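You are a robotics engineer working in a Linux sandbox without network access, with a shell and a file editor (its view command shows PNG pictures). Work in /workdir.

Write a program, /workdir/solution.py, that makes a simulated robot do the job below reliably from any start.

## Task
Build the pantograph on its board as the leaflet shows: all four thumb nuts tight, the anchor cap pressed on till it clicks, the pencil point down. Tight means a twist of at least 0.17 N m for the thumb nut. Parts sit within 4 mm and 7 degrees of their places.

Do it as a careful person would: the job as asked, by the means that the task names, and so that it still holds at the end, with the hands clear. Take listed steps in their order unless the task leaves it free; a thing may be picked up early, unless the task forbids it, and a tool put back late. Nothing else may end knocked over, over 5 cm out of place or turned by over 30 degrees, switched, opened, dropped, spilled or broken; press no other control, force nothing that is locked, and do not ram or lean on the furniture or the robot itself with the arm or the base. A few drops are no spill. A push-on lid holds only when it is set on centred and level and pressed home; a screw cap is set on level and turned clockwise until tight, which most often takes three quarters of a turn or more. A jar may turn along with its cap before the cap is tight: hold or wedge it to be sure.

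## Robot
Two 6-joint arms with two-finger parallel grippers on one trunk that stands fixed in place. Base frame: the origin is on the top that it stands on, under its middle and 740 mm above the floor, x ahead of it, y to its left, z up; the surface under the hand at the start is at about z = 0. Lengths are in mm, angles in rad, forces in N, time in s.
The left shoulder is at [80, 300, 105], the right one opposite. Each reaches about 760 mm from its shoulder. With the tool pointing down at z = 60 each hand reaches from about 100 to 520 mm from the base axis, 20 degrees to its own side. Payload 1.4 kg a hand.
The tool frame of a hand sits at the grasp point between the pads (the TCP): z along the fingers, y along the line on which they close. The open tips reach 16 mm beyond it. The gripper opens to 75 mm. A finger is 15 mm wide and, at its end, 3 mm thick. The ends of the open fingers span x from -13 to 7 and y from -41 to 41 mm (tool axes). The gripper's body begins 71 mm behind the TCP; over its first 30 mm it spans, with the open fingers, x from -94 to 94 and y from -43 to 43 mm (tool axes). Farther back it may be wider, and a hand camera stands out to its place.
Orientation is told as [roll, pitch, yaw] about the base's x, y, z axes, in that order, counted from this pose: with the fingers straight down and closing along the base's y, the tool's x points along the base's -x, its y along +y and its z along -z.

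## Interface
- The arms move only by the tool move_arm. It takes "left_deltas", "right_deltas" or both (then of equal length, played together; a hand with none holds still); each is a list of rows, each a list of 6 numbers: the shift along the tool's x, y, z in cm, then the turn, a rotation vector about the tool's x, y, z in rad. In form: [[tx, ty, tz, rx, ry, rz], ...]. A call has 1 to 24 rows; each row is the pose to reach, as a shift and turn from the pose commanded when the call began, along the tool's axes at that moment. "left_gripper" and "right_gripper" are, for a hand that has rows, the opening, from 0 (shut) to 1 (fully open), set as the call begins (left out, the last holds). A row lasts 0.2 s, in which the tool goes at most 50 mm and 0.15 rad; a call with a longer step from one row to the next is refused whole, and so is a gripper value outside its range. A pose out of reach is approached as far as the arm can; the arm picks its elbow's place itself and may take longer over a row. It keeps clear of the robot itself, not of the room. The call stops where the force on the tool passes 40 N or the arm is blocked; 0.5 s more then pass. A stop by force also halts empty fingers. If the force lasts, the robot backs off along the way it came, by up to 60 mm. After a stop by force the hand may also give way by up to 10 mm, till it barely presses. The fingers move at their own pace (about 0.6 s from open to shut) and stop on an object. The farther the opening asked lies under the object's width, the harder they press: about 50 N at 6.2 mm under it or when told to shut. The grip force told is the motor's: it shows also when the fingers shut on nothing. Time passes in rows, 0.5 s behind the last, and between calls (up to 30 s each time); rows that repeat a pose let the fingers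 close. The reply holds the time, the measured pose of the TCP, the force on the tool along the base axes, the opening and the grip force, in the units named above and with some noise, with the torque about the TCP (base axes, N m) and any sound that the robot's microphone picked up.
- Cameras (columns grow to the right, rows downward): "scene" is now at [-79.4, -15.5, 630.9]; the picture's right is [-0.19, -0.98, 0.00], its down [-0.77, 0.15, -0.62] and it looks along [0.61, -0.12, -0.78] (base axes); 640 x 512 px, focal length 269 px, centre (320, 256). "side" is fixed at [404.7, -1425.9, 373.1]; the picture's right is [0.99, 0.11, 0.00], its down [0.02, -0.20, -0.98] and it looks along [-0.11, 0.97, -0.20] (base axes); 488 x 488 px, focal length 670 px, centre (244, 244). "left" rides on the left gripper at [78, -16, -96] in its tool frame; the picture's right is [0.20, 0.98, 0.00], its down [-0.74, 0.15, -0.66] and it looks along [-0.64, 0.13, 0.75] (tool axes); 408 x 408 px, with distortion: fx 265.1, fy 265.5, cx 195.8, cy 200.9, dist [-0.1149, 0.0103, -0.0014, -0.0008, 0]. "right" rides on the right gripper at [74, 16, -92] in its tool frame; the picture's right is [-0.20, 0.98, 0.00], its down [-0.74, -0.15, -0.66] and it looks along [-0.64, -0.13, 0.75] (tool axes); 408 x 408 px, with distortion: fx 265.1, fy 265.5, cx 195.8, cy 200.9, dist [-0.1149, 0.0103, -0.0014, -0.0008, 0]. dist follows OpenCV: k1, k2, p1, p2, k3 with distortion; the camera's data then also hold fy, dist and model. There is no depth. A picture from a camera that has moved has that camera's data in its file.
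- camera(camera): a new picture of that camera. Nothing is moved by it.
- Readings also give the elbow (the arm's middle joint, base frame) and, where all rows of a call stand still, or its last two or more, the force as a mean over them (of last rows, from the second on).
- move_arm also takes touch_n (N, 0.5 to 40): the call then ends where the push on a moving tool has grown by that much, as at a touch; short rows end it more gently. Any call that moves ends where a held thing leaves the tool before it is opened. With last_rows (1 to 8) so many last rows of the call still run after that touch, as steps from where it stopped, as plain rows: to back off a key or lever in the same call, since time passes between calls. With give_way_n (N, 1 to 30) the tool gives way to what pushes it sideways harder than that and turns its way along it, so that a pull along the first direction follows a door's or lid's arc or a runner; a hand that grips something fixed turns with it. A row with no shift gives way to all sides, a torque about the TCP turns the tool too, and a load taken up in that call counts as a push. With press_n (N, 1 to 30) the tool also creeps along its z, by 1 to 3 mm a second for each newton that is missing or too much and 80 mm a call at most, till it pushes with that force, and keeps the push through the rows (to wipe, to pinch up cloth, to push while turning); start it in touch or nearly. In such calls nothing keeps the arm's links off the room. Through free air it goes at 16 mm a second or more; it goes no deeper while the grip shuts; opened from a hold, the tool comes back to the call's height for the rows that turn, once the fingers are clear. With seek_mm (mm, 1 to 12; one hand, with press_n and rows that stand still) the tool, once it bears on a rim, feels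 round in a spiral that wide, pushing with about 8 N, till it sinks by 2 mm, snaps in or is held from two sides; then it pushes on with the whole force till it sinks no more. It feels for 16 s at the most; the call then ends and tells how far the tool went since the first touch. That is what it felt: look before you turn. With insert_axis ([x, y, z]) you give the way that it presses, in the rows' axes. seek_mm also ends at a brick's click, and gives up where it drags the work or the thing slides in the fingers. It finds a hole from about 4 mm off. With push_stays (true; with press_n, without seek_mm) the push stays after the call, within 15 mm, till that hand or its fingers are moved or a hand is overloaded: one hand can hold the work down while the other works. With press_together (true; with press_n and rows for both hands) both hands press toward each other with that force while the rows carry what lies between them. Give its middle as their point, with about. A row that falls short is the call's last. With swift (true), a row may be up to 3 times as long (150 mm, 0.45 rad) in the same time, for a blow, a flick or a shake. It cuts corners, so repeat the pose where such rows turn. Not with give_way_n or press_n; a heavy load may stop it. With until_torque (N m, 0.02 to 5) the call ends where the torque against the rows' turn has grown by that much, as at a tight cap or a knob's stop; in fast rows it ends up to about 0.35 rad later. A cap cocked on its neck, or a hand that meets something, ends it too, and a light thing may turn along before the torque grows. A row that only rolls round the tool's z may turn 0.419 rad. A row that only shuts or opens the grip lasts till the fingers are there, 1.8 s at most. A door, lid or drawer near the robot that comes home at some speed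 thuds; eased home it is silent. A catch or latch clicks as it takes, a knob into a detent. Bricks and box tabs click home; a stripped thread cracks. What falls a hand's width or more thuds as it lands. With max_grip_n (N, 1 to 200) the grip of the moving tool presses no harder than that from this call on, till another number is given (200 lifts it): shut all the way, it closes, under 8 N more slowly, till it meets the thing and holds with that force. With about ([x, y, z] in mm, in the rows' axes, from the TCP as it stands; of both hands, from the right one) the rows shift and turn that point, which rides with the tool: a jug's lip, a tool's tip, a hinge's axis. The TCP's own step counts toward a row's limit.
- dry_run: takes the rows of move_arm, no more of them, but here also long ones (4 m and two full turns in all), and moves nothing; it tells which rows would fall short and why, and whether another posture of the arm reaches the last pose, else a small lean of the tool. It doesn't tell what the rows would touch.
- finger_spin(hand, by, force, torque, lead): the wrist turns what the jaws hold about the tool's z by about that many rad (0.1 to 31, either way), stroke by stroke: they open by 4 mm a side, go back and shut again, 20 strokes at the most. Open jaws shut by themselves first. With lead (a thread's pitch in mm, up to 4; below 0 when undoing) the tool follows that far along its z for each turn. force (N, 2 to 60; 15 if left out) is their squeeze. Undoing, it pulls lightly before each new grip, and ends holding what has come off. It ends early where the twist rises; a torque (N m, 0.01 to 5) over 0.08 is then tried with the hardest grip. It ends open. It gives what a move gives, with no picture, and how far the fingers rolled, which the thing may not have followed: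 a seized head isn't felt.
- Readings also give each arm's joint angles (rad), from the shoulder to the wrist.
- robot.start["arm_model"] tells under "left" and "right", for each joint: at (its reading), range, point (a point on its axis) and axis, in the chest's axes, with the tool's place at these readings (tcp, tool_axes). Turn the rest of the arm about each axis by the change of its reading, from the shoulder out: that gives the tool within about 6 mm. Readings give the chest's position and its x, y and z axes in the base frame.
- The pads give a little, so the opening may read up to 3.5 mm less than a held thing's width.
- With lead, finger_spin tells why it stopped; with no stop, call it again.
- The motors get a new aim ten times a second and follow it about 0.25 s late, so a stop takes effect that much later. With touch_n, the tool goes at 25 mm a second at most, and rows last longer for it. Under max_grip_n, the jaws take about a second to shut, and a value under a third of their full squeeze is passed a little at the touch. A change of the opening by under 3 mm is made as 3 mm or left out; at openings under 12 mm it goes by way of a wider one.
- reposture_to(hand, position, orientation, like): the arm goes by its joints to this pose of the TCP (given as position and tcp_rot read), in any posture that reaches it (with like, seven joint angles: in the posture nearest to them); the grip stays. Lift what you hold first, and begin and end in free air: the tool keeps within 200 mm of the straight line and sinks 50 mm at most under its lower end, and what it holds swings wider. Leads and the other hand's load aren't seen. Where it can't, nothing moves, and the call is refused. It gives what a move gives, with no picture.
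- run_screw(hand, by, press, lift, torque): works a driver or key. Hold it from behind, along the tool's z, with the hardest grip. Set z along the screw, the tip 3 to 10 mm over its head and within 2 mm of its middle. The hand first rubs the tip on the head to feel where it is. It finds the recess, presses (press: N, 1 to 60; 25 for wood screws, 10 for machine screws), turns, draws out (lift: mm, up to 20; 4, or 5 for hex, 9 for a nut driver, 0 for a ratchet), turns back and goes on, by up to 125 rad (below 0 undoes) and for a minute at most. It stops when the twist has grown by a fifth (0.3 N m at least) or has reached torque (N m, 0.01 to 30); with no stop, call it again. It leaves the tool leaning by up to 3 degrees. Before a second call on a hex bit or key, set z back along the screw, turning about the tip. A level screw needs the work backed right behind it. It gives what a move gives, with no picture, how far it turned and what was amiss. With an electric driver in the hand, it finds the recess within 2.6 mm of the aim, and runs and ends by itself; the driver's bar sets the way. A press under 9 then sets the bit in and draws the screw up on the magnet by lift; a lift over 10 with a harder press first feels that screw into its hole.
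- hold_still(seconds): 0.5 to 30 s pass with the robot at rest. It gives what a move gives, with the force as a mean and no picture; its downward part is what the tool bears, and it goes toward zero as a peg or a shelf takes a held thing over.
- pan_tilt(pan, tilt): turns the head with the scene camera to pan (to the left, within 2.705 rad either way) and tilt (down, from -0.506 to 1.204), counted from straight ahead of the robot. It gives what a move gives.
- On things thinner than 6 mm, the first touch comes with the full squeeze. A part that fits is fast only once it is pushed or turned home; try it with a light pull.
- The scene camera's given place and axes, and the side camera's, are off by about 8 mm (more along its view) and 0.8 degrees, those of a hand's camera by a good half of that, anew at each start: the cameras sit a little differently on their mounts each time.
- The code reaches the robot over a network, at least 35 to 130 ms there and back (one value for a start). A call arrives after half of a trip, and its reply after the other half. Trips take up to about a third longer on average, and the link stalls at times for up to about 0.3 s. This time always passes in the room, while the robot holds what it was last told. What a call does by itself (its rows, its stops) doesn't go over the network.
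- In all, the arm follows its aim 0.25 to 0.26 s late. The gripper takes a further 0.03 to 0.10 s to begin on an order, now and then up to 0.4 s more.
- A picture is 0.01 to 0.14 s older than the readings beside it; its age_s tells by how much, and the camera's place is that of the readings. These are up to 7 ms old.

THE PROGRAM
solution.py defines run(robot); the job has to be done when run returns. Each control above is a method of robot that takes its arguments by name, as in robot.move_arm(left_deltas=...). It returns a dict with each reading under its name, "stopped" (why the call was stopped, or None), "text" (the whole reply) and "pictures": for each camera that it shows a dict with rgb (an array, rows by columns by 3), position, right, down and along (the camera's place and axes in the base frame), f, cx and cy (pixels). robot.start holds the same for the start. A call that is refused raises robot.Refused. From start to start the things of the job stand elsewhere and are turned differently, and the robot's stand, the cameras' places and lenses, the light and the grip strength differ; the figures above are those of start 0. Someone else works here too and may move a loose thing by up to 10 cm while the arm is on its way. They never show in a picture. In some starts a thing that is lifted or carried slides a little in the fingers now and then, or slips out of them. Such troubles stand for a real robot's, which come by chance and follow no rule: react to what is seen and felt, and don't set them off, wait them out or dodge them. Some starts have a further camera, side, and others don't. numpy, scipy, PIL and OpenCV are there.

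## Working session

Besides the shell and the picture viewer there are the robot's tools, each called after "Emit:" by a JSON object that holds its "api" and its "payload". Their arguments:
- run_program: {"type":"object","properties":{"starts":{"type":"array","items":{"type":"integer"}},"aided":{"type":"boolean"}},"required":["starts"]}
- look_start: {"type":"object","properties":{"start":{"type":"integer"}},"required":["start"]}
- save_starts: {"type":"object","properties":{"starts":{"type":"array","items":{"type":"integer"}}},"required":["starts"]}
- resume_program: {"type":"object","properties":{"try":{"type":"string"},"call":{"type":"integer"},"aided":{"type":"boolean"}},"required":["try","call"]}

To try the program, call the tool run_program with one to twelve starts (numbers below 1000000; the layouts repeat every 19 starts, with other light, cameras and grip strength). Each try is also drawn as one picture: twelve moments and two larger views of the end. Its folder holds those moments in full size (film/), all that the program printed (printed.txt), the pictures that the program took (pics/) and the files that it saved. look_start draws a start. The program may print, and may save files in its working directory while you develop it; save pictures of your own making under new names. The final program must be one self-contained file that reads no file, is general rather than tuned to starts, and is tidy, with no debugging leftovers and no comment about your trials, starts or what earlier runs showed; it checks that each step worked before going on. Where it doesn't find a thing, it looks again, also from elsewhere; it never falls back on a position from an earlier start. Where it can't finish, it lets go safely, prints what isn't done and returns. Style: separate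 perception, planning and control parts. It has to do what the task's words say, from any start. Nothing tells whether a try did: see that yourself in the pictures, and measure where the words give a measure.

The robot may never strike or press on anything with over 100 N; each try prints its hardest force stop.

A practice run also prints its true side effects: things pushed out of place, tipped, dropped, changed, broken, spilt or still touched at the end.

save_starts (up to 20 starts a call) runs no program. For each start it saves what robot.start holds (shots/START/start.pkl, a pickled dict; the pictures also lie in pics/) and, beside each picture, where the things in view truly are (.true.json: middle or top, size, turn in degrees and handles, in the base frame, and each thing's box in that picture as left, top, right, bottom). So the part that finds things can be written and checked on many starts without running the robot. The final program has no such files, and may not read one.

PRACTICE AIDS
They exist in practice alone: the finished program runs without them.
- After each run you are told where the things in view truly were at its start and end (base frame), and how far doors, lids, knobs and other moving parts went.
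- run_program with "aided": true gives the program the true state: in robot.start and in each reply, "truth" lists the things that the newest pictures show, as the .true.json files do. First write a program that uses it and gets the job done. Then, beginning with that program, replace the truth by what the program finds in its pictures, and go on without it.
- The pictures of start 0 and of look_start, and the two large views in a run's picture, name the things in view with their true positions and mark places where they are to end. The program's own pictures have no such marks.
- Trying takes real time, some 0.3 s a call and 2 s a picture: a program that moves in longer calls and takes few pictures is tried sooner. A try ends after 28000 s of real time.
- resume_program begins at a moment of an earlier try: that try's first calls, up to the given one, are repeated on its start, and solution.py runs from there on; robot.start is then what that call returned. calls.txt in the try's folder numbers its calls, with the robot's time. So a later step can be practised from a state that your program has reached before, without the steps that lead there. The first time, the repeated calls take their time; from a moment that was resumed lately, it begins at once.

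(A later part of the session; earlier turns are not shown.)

```bash
cd /workdir; cat src/d_tracking.py src/e_finding.py
```

```text
# ======================================================================================================
# Perception: fitting a body's outline to a picture
# ======================================================================================================

class View:
    """A picture, with the body of the camera that took it."""

    def __init__(self, world, camera, picture):
        self.world, self.camera = world, camera
        self.info = {key: value for key, value in picture.items() if key != 'rgb'}  # DEV
        self.image = cv2.GaussianBlur(picture['rgb'].astype(np.float32), (0, 0), 0.5) + 10
        self.tones = np.log(self.image) @ TONE_OF_RGB.T.astype(np.float32)
        self.size = np.array(self.image.shape[1::-1])
        self.focal = np.array([picture['f'], picture.get('fy', picture['f'])])
        self.centre = np.array([picture['cx'], picture['cy']])
        self.distortion = np.array(picture.get('dist', np.zeros(5)), float)
        self.slopes = {}
        self.mask_fingers()

    def mask_fingers(self):
        self.hidden = self.cover([body for body in self.world.bodies if body.name in ('finger', 'palm')
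                                  and body.parent is self.camera.parent], 3)

    def project(self, points):
        x, y = np.moveaxis(points[..., :2] / np.maximum(points[..., 2:], 1.0), -1, 0)
        k1, k2, p1, p2, _ = self.distortion
        square = np.minimum(x * x + y * y, 3.0)
        scale = 1 + k1 * square + k2 * square ** 2
        return np.stack([x * scale + 2 * p1 * x * y + p2 * (square + 2 * x * x),
                         y * scale + 2 * p2 * x * y + p1 * (square + 2 * y * y)], -1) * self.focal + self.centre

    def rays(self, pixels):
        flat = cv2.undistortPoints(((pixels - self.centre) / self.focal).reshape(-1, 1, 2), np.eye(3), self.distortion)
        return unit(np.c_[flat[:, 0], np.ones(len(flat))])

    def pose_of(self, body):
        return inverse(self.world.pose(self.camera)) @ self.world.pose(body)

    def inside(self, pixels, margin=2):
        return ((pixels >= margin) & (pixels <= self.size - 1 - margin)).all(-1)

    def silhouette(self, placed, margin):
        """The pixels that these (solid, pose) pairs take up."""
        mask = np.zeros(self.image.shape[:2], np.uint8)
        for solid, pose in placed:
            points = carry(pose, np.vstack([solid.vertices, solid.edges[:, 0]]))
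            if (points[:, 2] > 10).sum() > 2:
                pixels = self.project(points[points[:, 2] > 10]).clip(-3000, 3000)
                cv2.fillConvexPoly(mask, cv2.convexHull((pixels * 8).round().astype(np.int32)), 1, shift=3)
        return cv2.dilate(mask, cv2.getStructuringElement(cv2.MORPH_ELLIPSE, (2 * margin + 1,) * 2)) > 0

    def cover(self, bodies, margin, materials=range(len(MATERIALS))):
        return self.silhouette([(solid, pose) for body in bodies for pose in [self.pose_of(body)] for solid in body.solids
                                if solid.material in materials], margin)

    def cast(self, rays, placed):
        """For each ray the distance, the solid and the material that it meets first among (body, pose) pairs."""
        camera = self.world.pose(self.camera)
        depth = camera[2, 3] / np.maximum(-rays @ camera[2, :3], 1e-4)
        hit, material = np.zeros(len(rays), np.int64), np.zeros(len(rays), int)
        for body, pose in placed:
            eye, local = place_of(inverse(pose)), rays @ pose[:3, :3]
            for solid in body.solids:
                offset = solid.middle - eye
                near = np.flatnonzero(offset @ offset - np.maximum(local @ offset, 0) ** 2 < solid.radius ** 2)
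                if len(near):
                    rate = local[near] @ solid.planes[:, :3].T
                    reach = -(solid.planes[:, :3] @ eye + solid.planes[:, 3]) / np.where(rate == 0, 1e-12, rate)
                    enter, leave = np.where(rate < 0, reach, 0).max(1), np.where(rate >= 0, reach, np.inf).min(1)
                    first = (enter < leave) & (enter < depth[near])
                    near = near[first]
                    depth[near], hit[near], material[near] = enter[first], id(solid), solid.material
        return depth, hit, material

    def slope(self, scale):
        """The step in tone across each pixel, along the columns and the rows, at this scale."""
        if scale not in self.slopes:
            soft = cv2.GaussianBlur(self.tones, (0, 0), scale)
            gain = 2.5 * np.hypot(scale, 1.0) / 8
            self.slopes[scale] = np.concatenate([cv2.Sobel(soft, -1, 1, 0), cv2.Sobel(soft, -1, 0, 1)], -1) * gain
        return self.slopes[scale]


class Outline:
    """The points of a body's silhouette that a view should show, each with the change of tone across it.
    With whole, what rides on the body counts as a part of it."""

    def __init__(self, view, body, pose, whole=False):
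        self.view, self.own = view, body.name == 'finger'
        eye = place_of(inverse(pose))
        members = [(body, np.eye(4))] + [(other, other.pose) for other in view.world.bodies if whole and other.parent is body]
        solids, frames = zip(*[(solid, frame) for member, frame in members for solid in member.solids if solid.weight])
        edges = np.vstack([solid.edges @ frame[:3, :3].T + np.outer([1, 0, 0, 0], place_of(frame))
                           for solid, frame in zip(solids, frames)])
        owner = np.repeat(np.arange(len(solids)), [len(solid.edges) for solid in solids])
        facing = np.einsum('nfk,nk->nf', edges[:, 2:], eye - edges[:, 0]) > 0
        spots = carry(pose, edges[:, 0])
        keep = (facing[:, 0] != facing[:, 1]) & (spots[:, 2] > 25) & view.inside(view.project(spots), -25)
        edges, owner = edges[keep], owner[keep]
        self.points, self.tangents, self.outward = edges[:, 0], edges[:, 1], edges[:, 2] + edges[:, 3]
        self.weights, self.contrast = np.zeros(0), np.zeros((0, 3))
        if not len(edges):
            return
        pixels, normals = self.trace(pose)
        placed = [(other, pose @ inverse(view.pose_of(body)) @ view.pose_of(other) if other is body or other.rides_on(body)
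                   else view.pose_of(other)) for other in view.world.bodies if other.known and other.solids]
        probes = pixels + np.array([-0.6, 0.6, 3.0, -2.2])[:, None, None] * normals
        depth, hit, material = (part.reshape(4, -1) for part in view.cast(view.rays(probes), placed))
        distance = np.linalg.norm(self.points - eye, axis=1)
        flat = np.array([solid.flat for solid in solids])[owner]
        step = TONE_TABLE[material[0]] - TONE_TABLE[material[1]]
        if self.own:
            step[:] = TONES['gripper']
        strength = (step ** 2) @ TONE_TRUST
        contrast = (step * TONE_TRUST) / np.maximum(strength, 0.02)[:, None]
        stray = np.maximum(*[np.abs(((TONE_TABLE[material[far]] - TONE_TABLE[material[near]]) * contrast).sum(1))
                             for near, far in ((1, 2), (0, 3))])
        keep = ((hit[0] == np.array([id(solid) for solid in solids])[owner]) & (material[0] != material[1])
                & (depth[1] > distance * 0.985) & (stray < 0.45) & (strength > 0.02))
        resting = ~flat & (depth[1] < distance + 1.5)
        weights = np.array([solid.weight for solid in solids])[owner] * np.where(resting | (stray > 0), 0.3, 1.0)
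        self.points, self.tangents, self.outward = self.points[keep], self.tangents[keep], self.outward[keep]
        self.weights, self.contrast = weights[keep], contrast[keep]
        self.dev = [solids[k] for k in owner[keep]], resting[keep]  # DEV

    def trace(self, pose):
        """Where the points fall in the picture, and the outward normals there."""
        project = self.view.project
        pixels = project(carry(pose, self.points))
        normals = unit(project(carry(pose, self.points + 0.1 * self.tangents)) - pixels)[:, ::-1] * [1, -1]
        out = project(carry(pose, self.points + 0.1 * self.outward)) - pixels
        return pixels, normals * np.where((normals * out).sum(1) < 0, -1, 1)[:, None]

    def motion(self, pose):
        """How a twist of the body moves the points in the picture (n x 2 x 6)."""
        project = self.view.project
        pixels = project(carry(pose, self.points))
        along = np.stack([project(carry(pose, self.points + 0.1 * axis)) - pixels for axis in (X, Y, Z)], -1) / 0.1
        return np.concatenate([along, np.cross(self.points[:, None], along)], -1)

    def visible(self, pixels):
        column, row = np.moveaxis(pixels.round().astype(int).clip(0, self.view.size - 1), -1, 0)
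        return self.view.inside(pixels) & (self.own | ~self.view.hidden[row, column]), row, column

    def search(self, pose, covariance, random):
        """The pose within the covariance at which the outline meets the picture's edges best, by sampling."""
        subset = random.permutation(len(self.points))[:90]
        values, vectors = np.linalg.eigh(covariance)
        root = vectors * np.sqrt(np.maximum(values, 0))
        pixels, normals = (part[subset] for part in self.trace(pose))
        motion = self.motion(pose)[subset] @ root
        wanted = -(normals[:, :, None] * self.contrast[subset, None]).reshape(-1, 6).astype(np.float32)
        reach = np.sqrt(np.mean(np.sum(motion ** 2, (1, 2))))
        if reach < 1.5:
            return pose
        rates, axes = np.linalg.eigh(np.einsum('nij,nik->jk', motion, motion) / len(subset))
        draws = np.vstack([np.zeros(6), random.normal(size=(int(np.clip(reach * 120, 300, 3000)), 6))])
        for scale in [scale for scale in (4, 2) if reach > 2.5 * scale] + [1, 1]:
            seen, row, column = self.visible(pixels + np.einsum('nij,kj->kni', motion, draws))
            response = np.einsum('kni,ni->kn', self.view.slope(scale)[row, column], wanted).clip(-0.3, 0.8)
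            score = np.where(seen, response, 0.15) @ self.weights[subset] / self.weights[subset].sum()
            best = draws[np.argsort(0.008 * (draws ** 2).sum(1) - score)[:15]]
            jitter = axes * np.minimum(0.5, 0.8 * scale / np.sqrt(np.maximum(rates, 1e-9)))
            draws = np.vstack([best, np.repeat(best, 50, 0) + random.normal(size=(750, 6)) @ jitter.T])
        return pose @ pose_of(root @ best[0])

    def measure(self, pose, reach):
        """For each point whether it is in view, whether an edge lies within reach, and how far outward."""
        pixels, normals = self.trace(pose)
        steps = np.arange(-reach - 2, reach + 2.01, 0.5)
        lines = pixels[:, None] + steps[:, None] * normals[:, None]
        seen = self.visible(pixels[:, None] + np.array([-2, 0, 2])[:, None] * normals[:, None])[0].all(1)
        profile = np.mean([cv2.remap(self.view.image, (lines + side * normals[:, None, ::-1] * [1, -1]).astype(np.float32),
                                     None, cv2.INTER_LINEAR, borderMode=cv2.BORDER_REPLICATE) for side in (-0.8, 0, 0.8)], 0)
        channels = self.contrast @ TONE_OF_RGB
        inner, outer, steps = profile[:, :-6], profile[:, 6:], steps[3:-3]
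        response = np.einsum('nsk,nk->ns', np.log(inner / outer), channels)
        peak = np.argmax(np.minimum(response, 1.5) * (1 - 0.35 * (steps / reach) ** 2) + 0.05 * response, 1)
        index = np.arange(len(peak))
        level = (inner + outer)[index, peak]
        linear = np.einsum('nsk,nk->ns', (profile[:, 1:-5] - profile[:, 5:-1]) / level[:, None], channels)
        close = np.abs(np.arange(len(steps)) - peak[:, None]) <= 2
        top = np.argmax(np.where(close, linear, -np.inf), 1).clip(1, len(steps) - 2)
        before, at, after = (linear[index, top + k] for k in (-1, 0, 1))
        offset = steps[top] + 0.25 * np.clip((before - after) / np.minimum(before - 2 * at + after, -1e-6), -2, 2)
        return seen, seen & (response[index, peak] > 0.22) & (at >= np.maximum(before, after)), offset, normals

    def fit(self, pose, prior, covariance, reaches):
        """Draws the outline onto the edges; gives the Fit."""
        stiffness = np.zeros((7, 7))
        stiffness[:6, :6] = np.linalg.inv(covariance + spread(*[1e-2] * 3, *[1e-4] * 3))
        stiffness[6, 6] = 1 / 0.25 ** 2
        for reach in reaches:
            seen, found, offset, normals = self.measure(pose, reach)
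            rows = np.c_[np.einsum('ni,nij->nj', normals, self.motion(pose)), np.ones(len(offset))]
            weights = self.weights * found / max(1.0, (self.weights * found).sum() / 40)
            pull, step = np.r_[twist_of(inverse(pose) @ prior), 0], np.zeros(7)
            for scale in (reach / 2, reach / 3, reach / 4, reach / 4):
                trust = weights / (1 + ((offset - rows @ step) / scale) ** 2) / (0.15 * reach + 0.1) ** 2
                normal, slope = rows.T @ (rows * trust[:, None]), rows.T @ (trust * offset)
                step = np.linalg.solve(normal + stiffness, slope + stiffness @ pull)
            pose = pose @ pose_of(step[:6])
        good = found & (np.abs(offset - rows @ step) < 0.9)
        share = normal[:6, 6] / (normal[6, 6] + stiffness[6, 6])
        information = normal[:6, :6] - np.outer(share, normal[6, :6])
        rest = slope[:6] - share * slope[6] - information @ step[:6]
        free = np.linalg.solve(information + spread(*[0.5] * 3, *[20] * 3), rest)
        return Fit(pose, pose @ pose_of(free), information, self.weights @ good, self.weights @ seen)


class Fit:
    """pose heeds the prior, seen only the picture. support and expected are weighted counts of outline points."""

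    def __init__(self, pose, seen=None, information=None, support=0.0, expected=0.0):
        self.pose, self.seen, self.information, self.support, self.expected = pose, seen, information, support, expected
        self.quality = support / (expected + 1)
        self.good = support > 8 and self.quality > 0.55


RANDOM = np.random.default_rng(0)


def track(view, body, pose, covariance, whole=False):
    """Fits the body to the picture from a pose in the camera's frame and that pose's covariance."""
    outline = Outline(view, body, pose, whole)
    if len(outline.points) < 6:
        return Fit(pose)
    fit = outline.fit(outline.search(pose, covariance, RANDOM), pose, covariance, (4, 3))
    outline = Outline(view, body, fit.pose, whole)
    return outline.fit(fit.pose, pose, covariance, (3, 2, 2)) if len(outline.points) >= 6 else Fit(pose)


# ======================================================================================================
# Perception: the height of things, and finding them by their colours
# ======================================================================================================

class Terrain:
    """The height of all that stands on the table, but for some bodies, on a grid."""
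    CORNER, CELL, SHAPE = np.array([-300.0, -900.0]), 1.5, np.array([760, 1200])
    REACHES = (1.5, 4.5, 9.0, 18.0)
    DEPTHS = {'pine pocket': 5.0, 'walnut pocket': POCKET_DEPTH}

    def __init__(self, world, spared=()):
        self.heights = np.zeros(self.SHAPE, np.float32)
        for body in world.bodies:
            if body.known and body not in spared and not any(body.rides_on(arm) for arm in world.arms.values()):
                for solid in body.solids:
                    self.add(solid, world.pose(body))
        sizes = [2 * round(reach / self.CELL) + 1 for reach in self.REACHES]
        self.widened = [cv2.dilate(self.heights, cv2.getStructuringElement(cv2.MORPH_ELLIPSE, (size, size))).ravel()
                        for size in sizes]

    def add(self, solid, pose):
        depth = self.DEPTHS.get(MATERIALS[solid.material])
        corners = (carry(pose, solid.vertices)[:, :2] - self.CORNER) / self.CELL
        low, high = np.clip([corners.min(0), corners.max(0) + 2], 0, self.SHAPE).astype(int)
        if (solid.flat and not depth) or (high <= low).any():
            return
        inside = np.zeros(high - low, np.uint8)
        cv2.fillConvexPoly(inside, cv2.convexHull(((corners - low)[:, ::-1] * 8).round().astype(np.int32)), 1, shift=3)
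        cells = np.argwhere(inside) + low
        planes = solid.planes @ inverse(pose)
        planes = planes[planes[:, 2] > 0.1]
        tops = (-((cells * self.CELL + self.CORNER) @ planes[:, :2].T + planes[:, 3]) / planes[:, 2]).min(1)
        self.heights[tuple(cells.T)] = tops - depth if depth else np.maximum(self.heights[tuple(cells.T)], tops)

    def cells(self, points):
        rows, columns = (((points[..., k] - self.CORNER[k]) / self.CELL + 0.5).astype(np.int32).clip(0, self.SHAPE[k] - 1)
                         for k in (0, 1))
        return rows * int(self.SHAPE[1]) + columns

    def under(self, points):
        return self.heights.ravel()[self.cells(points)]

    def gap(self, poses, points, enough):
        """For each pose, about how near these points that ride with it come to anything, up to enough."""
        gaps = []
        for batch in np.array_split(poses.astype(np.float32), len(poses) // 200 + 1):
            placed = (batch[:, :3, :3] @ points.T.astype(np.float32) + batch[:, :3, 3:]).transpose(0, 2, 1)
            cells = self.cells(placed)
            gaps.append(np.min([np.maximum((placed[..., 2] - widened[cells]).min(1), inner)
                                for inner, widened in zip((-np.inf,) + self.REACHES, self.widened) if inner < enough], 0))
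        return np.minimum(np.concatenate(gaps), enough)


# The tones that the materials have from above, against the table, and how much they vary.
COLOURS = {'table': ((-0.1, 0, 0), (0.3, 0.035, 0.045)), 'paper': ((0.4, 0, 0), (0.2, 0.035, 0.045)),
           'walnut': ((-0.55, 0.28, 0.24), (0.22, 0.04, 0.045)), 'pine': ((-0.1, 0.13, 0.22), (0.32, 0.026, 0.05)),
           'beech': ((-0.25, 0.215, 0.3), (0.25, 0.026, 0.045)), 'brass': ((-0.65, 0.27, 0.75), (0.4, 0.08, 0.18)),
           'black': ((-1.4, 0.08, 0.1), (0.3, 0.09, 0.13)), 'red': ((-0.9, 0.75, 0.15), (0.35, 0.15, 0.13)),
           'blue': ((-0.6, -0.45, -0.35), (0.35, 0.15, 0.12))}
LOOK_ALIKES = {'red': ['ring'], 'black': ['walnut pocket', 'gripper']}


class Colours:
    """Tells for each pixel of a view how much it looks like each material, from -0.5 to 1."""

    def __init__(self, view):
        self.view, world = view, view.world
        self.blocked = view.hidden | view.cover([body for body in world.bodies if body.known and body.name in
                                                 ('stand', 'leaflet')], 2) | self.arms()
        tones = view.tones - self.grey()
        self.distances = {name: np.square((tones - mean) / sigma).sum(-1) / 2 + np.log(sigma).sum()
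                          for name, (mean, sigma) in COLOURS.items()}

    def arms(self):
        view, mask = self.view, np.zeros(self.view.image.shape[:2], np.uint8)
        for hand, arm in view.world.arms.items():
            if not view.camera.rides_on(arm):
                balls = [(*place_of(pose), radius) for pose, radius in zip(links(hand, arm.joints), (45, 42, 55, 50, 50))]
                balls += [(*carry(arm.tool(), (0, 0, -95)), 105), (*carry(arm.tool(), (0, 0, 0)), 48)]
                for ball in np.vstack([np.linspace(a, b, 10) for a, b in zip(balls, balls[1:])]):
                    point = carry(inverse(view.world.pose(view.camera)), ball[:3])
                    if point[2] > max(ball[3], 0.4 * np.linalg.norm(point)):
                        radius = view.focal[0] * ball[3] * np.linalg.norm(point) ** 0.5 / point[2] ** 1.5
                        cv2.circle(mask, view.project(point).round().astype(int).tolist(), int(radius), 1, -1)
        return mask > 0

    def grey(self):
        """The tone that the table has in this picture, judged from the surfaces that are known."""
        view = self.view
        pixels = np.argwhere(~self.blocked[::8, ::8]) * 8
        rays = view.rays(pixels[:, ::-1].astype(float))
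        depth, _, material = view.cast(rays, [(body, view.pose_of(body)) for body in view.world.bodies if body.known])
        x, y, _ = carry(view.world.pose(view.camera), rays * depth[:, None]).T
        far = 450 if all(body.known for body in view.world.bodies if 'board' in body.name) else 165
        names = np.array(MATERIALS)[material]
        sure = np.isin(names, ('walnut', 'pine')) | ((names == 'table') & (x > 0) & (x < far) & (np.abs(y) < 420))
        if sure.sum() < 20:
            names[:], sure[:] = 'table', True
        return np.median(view.tones[tuple(pixels[sure].T)] - [COLOURS[name][0] for name in names[sure]], 0)

    def evidence(self, *names):
        own, other = (np.min([distance for name, distance in self.distances.items() if (name in names) == wanted], 0)
                      for wanted in (True, False))
        return np.where(self.blocked, 0, np.clip((other - own) / 1.5, -0.5, 1)).astype(np.float32)

    def unexplained(self, part):
        """The evidence for each of a part's colours, less what other known things account for."""
        others, found = [body for body in self.view.world.bodies if body.known and body is not part], {}
        for colour in part.kind.colours:
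            alike = [MATERIALS.index(name) for name in [colour] + LOOK_ALIKES.get(colour, [])]
            evidence = self.evidence(colour)
            found[colour] = np.where(self.view.cover(others, 2, alike), np.minimum(evidence, -0.1), evidence)
        return found


def likeness(view, evidence, part, pose):
    """How well the part, in a pose from the camera, covers its colours in the view and nothing else: 1 at best, and
    not a number where the view cannot tell."""
    others = [(body, view.pose_of(body)) for body in view.world.bodies if body.known and body.solids and body is not part]
    reach = 2 * int(6 * view.focal[0] / max(np.linalg.norm(place_of(pose)), 100)) + 1
    whole, scores = view.silhouette([(solid, pose) for solid in part.solids], 0), []
    if whole.sum() < 8:
        return np.nan
    rays = view.rays(np.argwhere(whole)[:, ::-1].astype(float))
    depth, _, material = view.cast(rays, [(part, pose)])
    free = view.cast(rays, others)[0] > depth - 3
    for colour, image in evidence.items():
        own, mask = material == MATERIALS.index(colour), np.zeros(whole.shape, np.uint8)
        mask[whole] = own
        values = image[whole][own & free]
        if np.count_nonzero(values) > max(8, 0.3 * own.sum()):
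            close = image[cv2.dilate(mask, np.ones((reach, reach))) > 0]
            scores.append(values.sum() / max(np.maximum(close, 0).sum(), np.abs(values).sum()))
    return np.mean(scores) if scores else np.nan


def sightings(view, evidence, footprint, height, yaws, cell, count):
    """Lays the evidence flat at a height and gives the best (score, pose) matches of a convex footprint in it."""
    grid = np.stack([*np.meshgrid(np.arange(-40, 660, cell), np.arange(-620, 700, cell), indexing='ij')], -1)
    points = carry(inverse(view.world.pose(view.camera)) @ shift(0, 0, height), np.pad(grid, ((0, 0), (0, 0), (0, 1))))
    pixels = np.where(points[..., 2:] > 0.3 * np.linalg.norm(points, axis=-1, keepdims=True), view.project(points), -9)
    flat = cv2.remap(evidence, pixels.astype(np.float32), None, cv2.INTER_LINEAR)
    rim = int(np.ceil(9 / cell))
    half = int(np.linalg.norm(footprint[:, :2], axis=1).max() / cell) + rim + 3
    scores = []
    for yaw in yaws:
        shape = np.zeros((2 * half + 1,) * 2, np.uint8)
        corners = (carry(turn(Z * yaw), footprint)[:, 1::-1] / cell + half) * 8
        cv2.fillConvexPoly(shape, cv2.convexHull(corners.round().astype(np.int32)), 1, shift=3)
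        inner, outer = (cv2.dilate(shape, cv2.getStructuringElement(cv2.MORPH_ELLIPSE, (2 * k + 1,) * 2)) for k in (1, 1 + rim))
        inside, around = (cv2.filter2D(image, -1, mask / mask.sum(), borderType=cv2.BORDER_CONSTANT)
                          for image, mask in ((flat, shape), (np.maximum(flat, 0), outer - inner)))
        scores.append(inside - 0.8 * around)
    reachable = np.min([apart(grid, arm_base(hand)) for hand in HANDS], 0) < 560
    score, which, found = np.where(reachable, np.max(scores, 0), -1), np.argmax(scores, 0), []
    for _ in range(count):
        best = np.unravel_index(score.argmax(), score.shape)
        pose = shift(*grid[best], height) @ turn(Z * yaws[which[best]])
        found.append((score[best], pose))
        score[(np.abs((grid - grid[best]) @ pose[:2, :2]) < np.maximum(0.8 * np.ptp(footprint[:, :2], axis=0), 20)).all(-1)] = -1
    return found


def part_sightings(view, evidence, part, count):
    """The (score, pose) pairs of where a view shows something like the part; each lies on the ray to its middle."""
    kind = part.kind
    footprint = carry(kind.lying(turn(Y * kind.rests[0] * DEG)), kind.solids[0].vertices)
    long = np.ptp(footprint[:, 0]) > 40
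    found = sightings(view, np.max(list(evidence.values()), 0), footprint * [1, 0.9, 1] if long else footprint * 0.8,
                      25, np.arange(0, 180, 4 if long else 180) * DEG, 2.5, count)
    return [(score, pose) for score, pose in found if score > (0.12 if long else 0.2)]


def attitudes(kind, yaw):
    """The ways that a part may lie, the usual ones first, each with whether that is a flat and steady one."""
    if kind.is_bar:
        return [(turn(Z * (yaw + half)), steady) for steady in (True, False) for half in (0, np.pi)[:3 - kind.turns]]
    if 0 not in kind.rests:
        return [(turn(Z * (yaw + half)) @ turn(Y * 90 * DEG), steady) for steady in (True, False) for half in (0, np.pi)]
    ways = [(turn(Y * tilt * DEG) @ turn(Z * yaw * DEG), True) for tilt in kind.rests if tilt != 90
            for yaw in ((0, 20, 40) if kind.turns else (0,))]
    leaning = [(90, 12, True), (25, 6, False), (52, 8, False), (120, 8, False)]
    return ways + [(turn(Z * 2 * np.pi * k / count) @ turn(Y * tilt * DEG), steady)
                   for tilt, count, steady in leaning for k in range(count)]


def resting_poses(terrain, kind, eye, sighting, attitude):
    """The poses with this attitude, borne by the terrain, whose middle lies on the ray from the eye to a sighting."""
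    lying, ray = kind.lying(attitude), place_of(sighting) - eye
    around = terrain.under(place_of(sighting) + np.vstack([ring(radius, 0) for radius in range(0, 49, 8)]))
    for level in np.unique(around[around < 60].round()):
        x, y, _ = eye + ray * (level + carry(lying, kind.middle)[2] - eye[2]) / ray[2]
        pose = shift(x, y, level) @ lying
        heights = terrain.under(carry(pose, kind.skin)) - level
        if np.mean(np.abs(heights) < 1.5) > 0.04 and np.mean(heights > 1.5) < (0.03 if kind.is_bar else 0.4):
            yield pose


def sliding(pose, distance, angle, lift=0.02, tilt=1e-4, point=(0, 0, 0)):
    """The covariance, in a body's own axes, of its moving about on a level top."""
    axes = adjoint(shift(*point) @ inverse(pose) @ shift(*place_of(pose)))
    return axes @ spread(distance, distance, lift, tilt, tilt, angle) @ axes.T


class Guess:
    """A way that a part may lie, with its pose counted from a nearby body, and how well views bear it out."""

    def __init__(self, world, part, near, pose, steady):
        self.part, self.near, self.steady, self.scores = part, near, steady, []
        self.first = self.pose = inverse(world.pose(near)) @ pose
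        self.covariance = self.doubt(pose)

    def doubt(self, pose):
        kind = self.part.kind
        return sliding(pose, *((5, 0.05) if kind.is_bar else (3, 0.25)),
                       *((0.4, 0.005) if self.steady else (4, 0.1) if kind.is_bar else (2, 0.2)), kind.middle)

    @property
    def score(self):
        standing = self.part.kind.turns == 6 and tilt_of(self.first) < 0.1
        return np.mean(self.scores) + 0.06 * self.steady + 0.06 * standing

    def test(self, view, evidence):
        """Fits the guess to one more view and scores its outline and its colours; False if it is not in view."""
        frame, covariance = view.pose_of(self.near), self.covariance + spread(*[0.6] * 3, *[0.005] * 3)
        fit = track(view, self.part, frame @ self.pose, covariance)
        if fit.information is None:
            return False
        self.pose = inverse(frame) @ fit.pose
        self.covariance = np.linalg.inv(np.linalg.inv(covariance) + 0.5 * fit.information)
        self.scores.append(0.5 * (fit.quality + np.nan_to_num(likeness(view, evidence, self.part, fit.pose), nan=0.4)))
        self.dev = getattr(self, 'dev', []) + [(round(fit.quality, 2), round(float(2 * self.scores[-1] - fit.quality), 2))]  # DEV
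        return True

    def settled(self):
        """The fitted pose; for a steady one, with the height and the tilt that it must have."""
        if not self.steady:
            return self.pose
        before, after = (carry(pose, self.part.kind.middle) for pose in (self.first, self.pose))
        return shift(*(after - before)[:2]) @ about(before, turn(Z * yaw_of(self.pose @ inverse(self.first)))) @ self.first
```

```bash
cd /workdir; cat src/f_bench.py src/g_planning.py
```

```text
# ======================================================================================================
# Perception: keeping track of the things on the table
# ======================================================================================================

PART_NAMES = ('pencil', 'socket bar', 'plain long bar', *['short bar'] * 2, 'tracer pivot', *['black pivot'] * 3,
              *['thumb nut'] * 4, 'anchor cap')
FACING_ROBOT = np.arange(-130, -49, 4) * DEG


class Bench:
    """The robot's two hands and all that it knows of the table. seated holds the parts that are built in."""

    def __init__(self, robot):
        self.robot, self.world = robot, World()
        add = self.world.add
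        self.hands = [Hand(robot, self.world, name) for name in HANDS]
        self.head = add('head', [], None, np.eye(4))
        self.head_camera = add('camera', [], self.head, np.eye(4), spread(5, 5, 8, 0.008, 0.008, 0.008))
        self.stand, self.leaflet = add('stand', stand_solids(), None, np.eye(4)), add('leaflet', leaflet_solids())
        self.board = add('pantograph board', board_solids())
        self.rack, self.tray = add('bar board', rack_solids()), add('pivot board', tray_solids())
        self.boards = [self.board, self.rack, self.tray]
        self.parts = [add(name, KINDS[name].solids) for name in PART_NAMES]
        self.seated, self.view = [], None

    def pose(self, body):
        return self.world.pose(body)

    def middle(self, part):
        return carry(self.pose(part), part.kind.middle)

    def loose(self):
        return [part for part in self.parts if part not in self.seated and all(part is not hand.held for hand in self.hands)]

    def forget(self, body):
        self.world.put(body, None, None, np.zeros((6, 6)))

    def unsettle(self, body, distance, angle):
        self.world.doubt(body, sliding(self.pose(body), distance, angle))

    def lay(self, part, pose, covariance):
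        """Starts the estimate of a loose part, counted from the board that it lies on, if any."""
        under = [board for board in self.boards
                 if (np.abs(place_of(inverse(self.pose(board)) @ pose)) < board.solids[0].vertices.max(0))[:2].all()]
        parent = under[0] if under else None
        self.world.put(part, parent, inverse(self.pose(parent)) @ pose, covariance)

    def gripped(self, hand, part, grip):
        """The part is now between the jaws, which have centred it and laid their faces against it."""
        world = self.world
        world.hand_over(part, hand.model)
        hand.held = part
        say('in hand', twist_of(part.pose @ grip) * [1, 1, 1, 1e3, 1e3, 1e3])  # DEV
        axes = adjoint(grip @ shift(0, 0, 8))
        world.doubt(part, axes @ spread(0.4, 2, 0.3, 0.04, 0.01, 0.04) @ axes.T)
        trust = np.diag([0, 1 / 0.2 ** 2, 0, 1 / 0.006 ** 2, 0, part.kind.is_bar / 0.006 ** 2])
        back = np.linalg.inv(axes)
        world.fuse(hand.model, part, inverse(grip), back.T @ trust @ back, np.zeros((6, 6)))

    # Measuring things that are about where they are thought to be

    def fit(self, body, extra=0.0, whole=False):
        """Fits a body to the newest view; extra is more doubt about its pose."""
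        pose, matrix = self.world.between(self.view.camera, body)
        covariance = matrix @ self.world.covariance @ matrix.T + extra
        fit = track(self.view, body, pose, covariance, whole)
        log_fit(self.view, body, pose, covariance, fit)  # DEV
        return fit

    def measure(self, body, extra=None):
        """Takes a good fit into the estimate. Where the body is not where it should be, tries with extra doubt."""
        fit, camera = self.fit(body), self.view.camera
        if extra is not None and fit.expected > 12 and fit.quality < 0.7:
            first, second = self.fit(body, whole=True), self.fit(body, extra, whole=True)
            if second.quality > max(first.quality + 0.2, 0.72) and second.support > first.support + 6:
                say('MOVED', body.name, twist_of(inverse(first.pose) @ second.pose) * [1, 1, 1, 1e3, 1e3, 1e3])  # DEV
                self.world.doubt(body, extra)
                self.world.fuse(camera, body, second.seen, second.information, spread(*[0.5] * 3, *[0.003] * 3))
                fit = self.fit(body)
        if fit.good:
            floor = spread(*[0.05] * 3, *[2e-4] * 3) if body in self.boards else spread(*[0.2] * 3, *[0.005] * 3)
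            self.world.fuse(camera, body, fit.seen, fit.information, floor)
        return fit

    def look(self, hand, part=None, extra=None):
        """Takes a picture with the hand's camera, measures the boards and what is built, and gives the part's fit."""
        view = self.view = View(self.world, hand.camera, self.robot.camera(camera=hand.name)['pictures'][hand.name])
        if hand.held is None and hand.width > 12 and hand.finger_looks < 6:
            hand.finger_looks += 1
            for finger in hand.fingers:
                self.measure(finger)
            view.mask_fingers()

        def distance(body):
            return np.linalg.norm(place_of(view.pose_of(body)))

        for board in sorted(self.boards, key=distance):
            if distance(board) < 420:
                self.measure(board, sliding(self.pose(board), 6, 0.04))
        for other in self.seated:
            if other is not part and distance(other) < 240:
                self.measure(other)
        fit = part and self.measure(part, extra)
        log_look(self, hand)  # DEV
        return fit

    # Finding things

    def survey(self, pan=0.0):
        """Takes a picture from the head, and finds in it the boards and parts that are not where they were."""
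        self.robot.pan_tilt(pan=pan, tilt=1.0)
        picture = self.robot.camera(camera='scene')['pictures']['scene']
        self.head.pose = camera_pose(picture)
        self.view = View(self.world, self.head_camera, picture)
        self.find_boards()
        if all(board.known for board in self.boards):
            self.find_parts()
        log_look(self, None)  # DEV

    def find_boards(self):
        view, lost = self.view, [board for board in self.boards if not (board.known and self.measure(board).good)]
        if not lost:
            return
        colours = Colours(view)
        walnut, pine = ([pose @ shift(0, 0, -BOARD_TOP) for score, pose in
                         sightings(view, colours.evidence(*woods), board.solids[0].vertices, BOARD_TOP, FACING_ROBOT, 6, count)
                         if score > 0.25]
                        for board, woods, count in ((self.board, ['walnut'], 1), (self.rack, ['pine', 'beech'], 2)))
        if self.rack.known:
            pine.sort(key=lambda pose: apart(place_of(pose), place_of(self.rack.pose)))
        else:
            beech, back = colours.evidence('beech'), inverse(self.pose(view.camera))
            pine.sort(key=lambda pose: -beech[view.silhouette([(self.rack.solids[0], back @ pose)], 0)].mean())
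        for board, pose in [*zip([self.board], walnut), *zip([self.rack, self.tray], pine if len(pine) == 2 else [])]:
            if board in lost:
                self.world.put(board, None, pose, sliding(pose, 7, 0.04))
                self.measure(board)
        if self.board.known and not self.leaflet.known:
            pose = self.board.pose @ shift(15, 160, 0)
            self.world.put(self.leaflet, None, pose, spread(35, 22, 0.1, 1e-3, 1e-3, 0.06))
            fit = max((self.fit(self.leaflet) for _ in range(4)), key=lambda fit: fit.support)
            self.leaflet.pose = self.pose(view.camera) @ fit.pose if fit.quality > 0.3 else pose

    def find_parts(self, but=None):
        """Forgets the loose parts that the newest view does not show in their places, and seeks those that are lost."""
        colours, loose = Colours(self.view), [part for part in self.loose() if part is not but]
        terrain = Terrain(self.world, loose)
        for part in loose:
            if part.known and likeness(self.view, colours.unexplained(part), part, self.view.pose_of(part)) < 0.1:
                self.forget(part)
        for part in loose:
            if not part.known:
                self.find(part, colours.unexplained(part), terrain)

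    def find(self, part, evidence, terrain):
        """Lays a part where it best fits the newest view, lying in its usual way; a place far from its board counts less."""
        def score(pose):
            return likeness(self.view, evidence, part, inverse(self.pose(self.view.camera)) @ pose)

        poses = [pose for _, sighting in part_sightings(self.view, evidence, part, 3)
                 for pose, _ in self.ways_to_lie(terrain, part, sighting, 2 if part.name == 'socket bar' else 1)]
        ways = [(np.nan_to_num(score(pose)) * np.interp(apart(place_of(pose), self.home(part)), (350, 600), (1, 0.15)), pose)
                for pose in poses]
        ways += [(max(0.3, 3 * np.nan_to_num(score(pose), nan=1)), pose) for pose in self.in_tube(part)]
        best, pose = max(ways, key=lambda way: way[0], default=(0, None))
        say('found', part.name, '%.2f' % best, pose is not None and (place_of(pose), tilt_of(pose) / DEG))  # DEV
        if best > 0.15:
            self.lay(part, pose, sliding(pose, 4, 0.05))

    def home(self, part):
        return place_of((self.rack if part.kind.is_bar else self.tray).pose)

    def shows(self, part):
        """Whether the newest view has the part's colours where the part should be, or cannot tell."""
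        return not likeness(self.view, Colours(self.view).unexplained(part), part, self.view.pose_of(part)) < 0.3

    def in_tube(self, part):
        return [self.pose(self.tray) @ shift(*TUBE_SITE, TUBE_FLOOR)] if part.name == 'pencil' else []

    def ways_to_lie(self, terrain, part, sighting, most=None):
        eye = place_of(self.pose(self.view.camera))
        return [(pose, steady) for attitude, steady in attitudes(part.kind, yaw_of(sighting))[:most]
                for pose in resting_poses(terrain, part.kind, eye, sighting, attitude)]

    def sight(self, part, place):
        """Where the newest view shows something like the part, as near to a place as may be."""
        found = part_sightings(self.view, Colours(self.view).unexplained(part), part, 4)
        return max(found, key=lambda pair: pair[0] - apart(place_of(pair[1]), place) / 80, default=(0, None))[1]

    def guesses(self, part, sighting):
        """The ways that the part may lie at a sighting."""
        near = min(self.boards, key=lambda board: apart(place_of(board.pose), place_of(sighting)))
        ways = self.ways_to_lie(Terrain(self.world, self.loose()), part, sighting)
        ways += [(pose, False) for pose in self.in_tube(part) if apart(place_of(pose), place_of(sighting)) < 70]
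        self.lay(part, sighting, sliding(sighting, 4, 0.05))
        return [Guess(self.world, part, near, pose, steady) for pose, steady in ways]

    def weed(self, guesses, count):
        """Tests guesses against the newest view and keeps the best."""
        evidence = Colours(self.view).unexplained(guesses[0].part) if guesses else None
        return sorted((guess for guess in guesses if guess.test(self.view, evidence)), key=lambda guess: -guess.score)[:count]

    def adopt(self, guess):
        """Takes a guess for the truth; another part that was thought to be there is not."""
        part, pose = guess.part, self.pose(guess.near) @ guess.settled()
        self.lay(part, pose, guess.doubt(pose))
        self.measure(part)
        for other in self.loose():
            if other is not part and other.known and apart(self.middle(other), self.middle(part)) < 17:
                self.forget(other)


# ======================================================================================================
# Planning: keeping clear
# ======================================================================================================

OPEN_WIDTH, TIP = 75.0, 16.0
PLAY_TO_GRIP = 14.0
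WORK_MARGIN = 0.04
STEEPEST = 58 * DEG
HOUSING_SKIN = skin_of(housing_solids(), 12)
HOUSING_EDGES = np.vstack([solid.edges[:, 0] for solid in housing_solids()])
FINGER_SKIN = np.vstack([skin_of([solid], step) for solid, step in zip(finger_solids(1), (4, 6, 10))])
FINGER_SKIN[FINGER_SKIN[:, 2] > 0, 2] *= TIP / FINGER[0, 0, 2]


class Setback(Exception):
    """A step went otherwise than planned."""


def gripper_points(*widths):
    return np.vstack([(FINGER_SKIN + Y * width / 2) * [1, side, 1] for width in widths for side in (1, -1)] + [HOUSING_SKIN])


def clear_of_robot(tools):
    """For each pose, whether the gripper's housing and the wrist keep away from the mast and the arms' feet."""
    housing, wrist = (np.einsum('nij,kj->nki', tools[:, :3, :3], points) + tools[:, None, :3, 3]
                      for points in (HOUSING_EDGES, [LINKS[5]]))
    posts = [((-10, 0), 72, 128)] + [(arm_base(hand), 90, 153) for hand in HANDS]
    return np.all([(apart(housing, post).min(1) > near) & (apart(wrist, post)[:, 0] > far) for post, near, far in posts], 0)


def strain(hand, tools, headroom=0.0):
    """How awkward it is for the arm to work at poses and up to headroom over them; infinite where it cannot."""
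    low, high = (hand.model.joints_roughly(shift(0, 0, up) @ tools) for up in (0, headroom))
    margin, tilt = np.minimum(joint_margin(low), joint_margin(high)), np.arccos(np.clip(-tools[:, 2, 2], -1, 1))
    cost = (0.1 / np.clip(margin, WORK_MARGIN, 0.3) + 0.15 * low[:, 5] ** 2 + 4 * np.maximum(low[:, 1] - 0.8, 0)
            + 2.5 * tilt + 15 * np.maximum(tilt - 32 * DEG, 0))
    return np.where((margin > WORK_MARGIN) & (tilt < STEEPEST) & clear_of_robot(tools), cost, np.inf)


def route(hand, goal, width):
    """Joint readings for a way to the goal: straight up, across at the lowest clear height, straight down."""
    terrain, start = Terrain(hand.world), hand.tool
    points = gripper_points(hand.width, width)
    if hand.held:
        points = np.vstack([points, carry(hand.held.pose, hand.held.kind.skin)])
    best = -np.inf, None
    for height in np.arange(min(start[2, 3], goal[2, 3]), 230, 12):
        over_start, over_goal = (shift(0, 0, max(height - pose[2, 3], 0)) @ pose for pose in (start, goal))
        try:
            up, down = hand.line(over_start), hand.line(over_goal, goal)[::-1] + hand.line(goal, goal)
        except Setback:
            continue
        swing = np.abs(up[-1] - down[0]).max()
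        tools = np.array([hand.model.tool(joints) for joints in np.linspace(up[-1], down[0], int(swing / 0.025) + 2)])
        gap = min(terrain.gap(tools, points, 18).min(), 18 if clear_of_robot(tools[1:-1]).all() else 5)
        if gap >= min(18, 8 + 0.15 * np.linalg.norm(place_of(goal) - place_of(start)) + 20 * swing):
            return up, down
        best = max(best, (gap, (up, down)), key=lambda pair: pair[0])
    if best[0] < 4:
        raise Setback(f'no clear way for the {hand.name} hand')
    return best[1]


def viewpoints(bench, place, distance, hands):
    """A hand, and two poses of its tool from which its camera sees a place from different sides."""
    terrain, yaws, best = Terrain(bench.world), np.arange(24) * 15 * DEG, (np.inf, None, None)
    for hand in hands:
        outward = unit(np.cross(place - arm_base(hand.name), Z))
        ways = [(lean * DEG, farther) for lean in (0, 10, 20, 32) for farther in (0, 25, 50)]
        tools = np.array([shift(*place) @ turn(outward * lean) @ turn(Z * yaw) @ DOWN @ shift(25, 0, -distance - farther)
                          for yaw in yaws for lean, farther in ways])
        clear = terrain.gap(shift(0, 0, -8) @ tools, gripper_points(OPEN_WIDTH), 18) >= 18
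        costs = np.where(clear, strain(hand, tools), np.inf).reshape(len(yaws), -1) + [farther / 40 for _, farther in ways]
        tools, costs = tools.reshape(len(yaws), -1, 4, 4)[range(len(yaws)), costs.argmin(1)], costs.min(1)
        pairs = costs + costs[:, None] + 6 * np.maximum(90 * DEG - np.abs(wrap(yaws - yaws[:, None])), 0) + hand.parked
        if pairs.min() < best[0]:
            pair = tools[list(np.unravel_index(pairs.argmin(), pairs.shape))]
            best = pairs.min(), hand, sorted(pair, key=lambda tool: abs(hand.model.joints_roughly(tool)[5] - hand.joints[5]))
    if best[1] is None:
        raise Setback('a place cannot be looked at')
    return best[1:]


# ======================================================================================================
# Planning: which hand takes a part, with which grip, and where it sets the part down in between
# ======================================================================================================

RELAY = 5.0
STOPS = [(x, y) for x in (115, 145) for y in (-90, -30, 30, 90)]


@functools.lru_cache(None)
def grips_of(kind):
    """The tool's poses in the part's axes with which it can be held, and what speaks against each."""
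    grips = []
    if kind.is_bar:
        for (rank, x), depth, half, lean in itertools.product(enumerate(kind.zone), (6.0, 2.5), (0, np.pi)[:3 - kind.turns],
                                                              np.arange(-30, 31, 10) * DEG):
            back = shift(0, 0, (depth - 7 * abs(np.sin(lean))) / np.cos(lean) - TIP)
            grips.append((shift(x, 0, BAR_THICKNESS / 2) @ turn(Z * half) @ turn(Y * lean) @ DOWN @ back,
                          0.3 * rank + 0.4 * (6 - depth)))
    else:
        low, high = kind.zone
        lying = carry(kind.lying(turn(Y * 90 * DEG)), kind.middle)[2]
        for lean in np.arange(-174, 181, 6) * DEG if high else np.arange(-90, 91, 6) * DEG:
            sin, cos = abs(np.sin(lean)), np.cos(lean)
            height = low + 6.5 * sin if cos > -0.01 else high - 6.5 * sin
            beyond = min(5 * sin, lying - 1.6 - 6.5 * abs(cos)) if sin > 0.7 else 4 * sin
            for azimuth in (0, 15, 30, 45) if kind.turns and sin < 0.51 else (0, 30) if kind.turns else (0,):
                grips.append((turn(Z * azimuth * DEG) @ shift(-np.sign(lean) * beyond, 0, height) @ turn(Y * lean) @ DOWN
                              @ shift(0, 0, -TIP), 0.0))
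    return [np.array(column) for column in zip(*grips)]


def stances(hands, terrain, kind, grips, poses, headroom):
    """What it costs each hand to hold the part with each grip in each pose."""
    tools, points = poses[None] @ grips[:, None], gripper_points(kind.width + PLAY_TO_GRIP)
    costs = np.full((len(hands), *tools.shape[:2]), np.inf)
    fair = (-tools[..., 2, 2] > np.cos(STEEPEST)) & (np.abs(tools[..., 2, 1]) < (0.3 if kind.is_bar or kind.turns else 0.14))
    costs[:, fair] = [strain(hand, tools[fair], headroom) for hand in hands]
    fair = np.isfinite(costs).any(0)
    if fair.any():
        touching, raised = terrain.gap(tools[fair], points, 1.5), terrain.gap(shift(0, 0, 7) @ tools[fair], points, 9)
        costs[:, fair] += np.where(touching > -0.5, 5 * np.maximum(1.2 - touching, 0) + 0.35 * (9 - raised), np.inf)
    return costs


def stops_for(terrain, kind):
    """Free places between the arms for the part. For each, the poses that it may be let go in, their cost, and the
    poses in which it then lies."""
    if kind.is_bar:
        ways = [turn(Z * yaw * DEG) for yaw in range(0, 360 // kind.turns, 15)]
    else:
        ways = [turn(Z * yaw * DEG) @ turn(Y * 90 * DEG) for yaw in range(0, 360, 45)] + [np.eye(4)] * (0 in kind.rests)
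    slants = (0,) if kind.is_bar or 0 not in kind.rests else (0, 9, -9, 18, -18)
    for way in ways:
        poses = np.array([kind.lying(way @ equal @ turn(Y * slant * DEG)) for slant in slants for equal in kind.equals])
        costs = np.repeat([0.4 * (slant / 9) ** 2 for slant in slants], len(kind.equals))
        free = [shift(*stop) for stop in STOPS if terrain.gap(shift(*stop, 19) @ poses[:1], kind.skin, 18)[0] >= 18]
        for place in free if kind.is_bar else [free[k] for k in RANDOM.permutation(len(free))[:3]]:
            yield place @ poses, costs, place @ poses[:len(kind.equals)]


def sweeps(costs):
    """For a round part's stances, through how many of its equal poses the hand can go on clockwise from each."""
    able = np.isfinite(costs)
    return np.cumprod([np.roll(able, step, -1) for step in range(able.shape[-1])], 0).sum(0) - 1


class Transfer:
    """A hand takes a part, seen in the pose source, with a grip and sets it down in the pose target."""

    def __init__(self, hand, grip, source, target, final):
        self.hand, self.grip, self.source, self.target, self.final = hand, grip, source, target, final


def plan_transfer(bench, part, seat, noise):
    """The first of the transfers that bring the part to its seat most easily; noise gives other ones a chance."""
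    kind, hands, terrain = part.kind, bench.hands, Terrain(bench.world, [part])
    grips, against = grips_of(kind)
    sources, seats = bench.pose(part) @ kind.equals, seat.pose(bench) @ kind.equals
    taking = stances(hands, terrain, kind, grips, sources, lift_for(part) - 8) + against[:, None]
    taking += noise * RANDOM.random(taking.shape[:2])[..., None] + noise * RANDOM.random(taking.shape)
    seating = stances(hands, terrain, kind, grips, seats, seat.entry + 7)
    seating += 8 * np.maximum(np.arccos(np.clip(-grips[:, 2, 2], -1, 1)) - 15 * DEG, 0)[:, None]
    if part.name == 'thumb nut':
        seating += np.where(sweeps(seating) >= 4, 14 / np.maximum(sweeps(seating), 1), np.inf)
    endings = [(seating, seats)]
    if (taking.min(-1) + seating.min(-1)).min() > RELAY + 3:
        stops = [(stances(hands, terrain, kind, grips, poses, 12) + costs + RELAY, poses,
                  stances(hands, terrain, kind, grips, lying, 12).min(-1) + against)
                 for poses, costs, lying in stops_for(terrain, kind)]
        for _ in range(3):
            onward = np.min([costs.min(-1) for costs, _ in endings], 0)
            endings[1:] = [(costs + (again + onward).min(), poses) for costs, poses, again in stops]
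    costs, poses = min(endings, key=lambda ending: (taking.min(-1) + ending[0].min(-1)).min())
    total = taking.min(-1) + costs.min(-1)
    if not np.isfinite(total.min()):
        raise Setback(f'no way to take the {part.name} to its place')
    hand, grip = np.unravel_index(total.argmin(), total.shape)
    say('PLAN', part.name, 'cost %.1f take %.1f' % (total.min(), taking[hand, grip].min()), 'direct %.1f' % (taking.min(-1) + seating.min(-1)).min(), hands[hand].name, 'final' if poses is seats else 'relay', 'grip', place_of(grips[grip]), 'lean %.0f' % (np.arctan2(-grips[grip][0, 2], -grips[grip][2, 2]) / DEG), 'q', *[hands[hand].model.joints_roughly(p @ grips[grip]) for p in (sources[taking[hand, grip].argmin()], poses[costs[hand, grip].argmin()])])  # DEV
    return Transfer(hands[hand], grips[grip], sources[taking[hand, grip].argmin()], poses[costs[hand, grip].argmin()],
                    poses is seats)


def lift_for(part):
    return TUBE_TOP + 5 if part.name == 'pencil' else 20.0


def plan_stop(bench, hand):
    """Where to set down what the hand holds."""
    kind, terrain = hand.held.kind, Terrain(bench.world)
    stops = [(stances([hand], terrain, kind, inverse(hand.held.pose)[None], poses, 12)[0, 0] + costs, poses)
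             for poses, costs, _ in stops_for(terrain, kind)]
    costs, poses = min(stops, key=lambda stop: stop[0].min(), default=(np.array([np.inf]), None))
    if not np.isfinite(costs.min()):
        raise Setback(f'no place to set the {hand.held.name} down')
    return poses[costs.argmin()]


def sweep_of(bench, hand):
    """How far the hand can turn the round part that it holds, clockwise from where it is."""
    part = hand.held
    poses = np.array([about(bench.middle(part), equal) @ bench.pose(part) for equal in part.kind.equals])
    costs = stances([hand], Terrain(bench.world), part.kind, inverse(part.pose)[None], shift(0, 0, 2) @ poses, 0)
    costs[..., 0] = 0
    return max(sweeps(costs)[0, 0, 0], 1) * 2 * np.pi / len(poses)


def plan_stroke(bench, nut, pose):
    """The hand that can turn the nut best, its tool's pose at the start of a stroke, and the stroke's angle."""
    kind = nut.kind
    grips = np.array([shift(0, 0, 1) @ grip for grip in grips_of(kind)[0] if -grip[2, 2] > np.cos(32 * DEG)])
    costs = stances(bench.hands, Terrain(bench.world, [nut]), kind, grips, pose @ kind.equals, 2)
    lengths = np.minimum(sweeps(costs), 13)
    parked = np.array([hand.parked for hand in bench.hands])[:, None, None]
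    costs = np.where(lengths >= 2, 30 / np.maximum(lengths, 1) + costs.min(-1, keepdims=True) + 0.1 * costs + 0.5 * parked, np.inf)
    if not np.isfinite(costs.min()):
        raise Setback('no hand can turn a nut')
    hand, grip, start = np.unravel_index(costs.argmin(), costs.shape)
    return bench.hands[hand], pose @ kind.equals[start] @ grips[grip], lengths[hand, grip, start] * 2 * np.pi / len(kind.equals)
```

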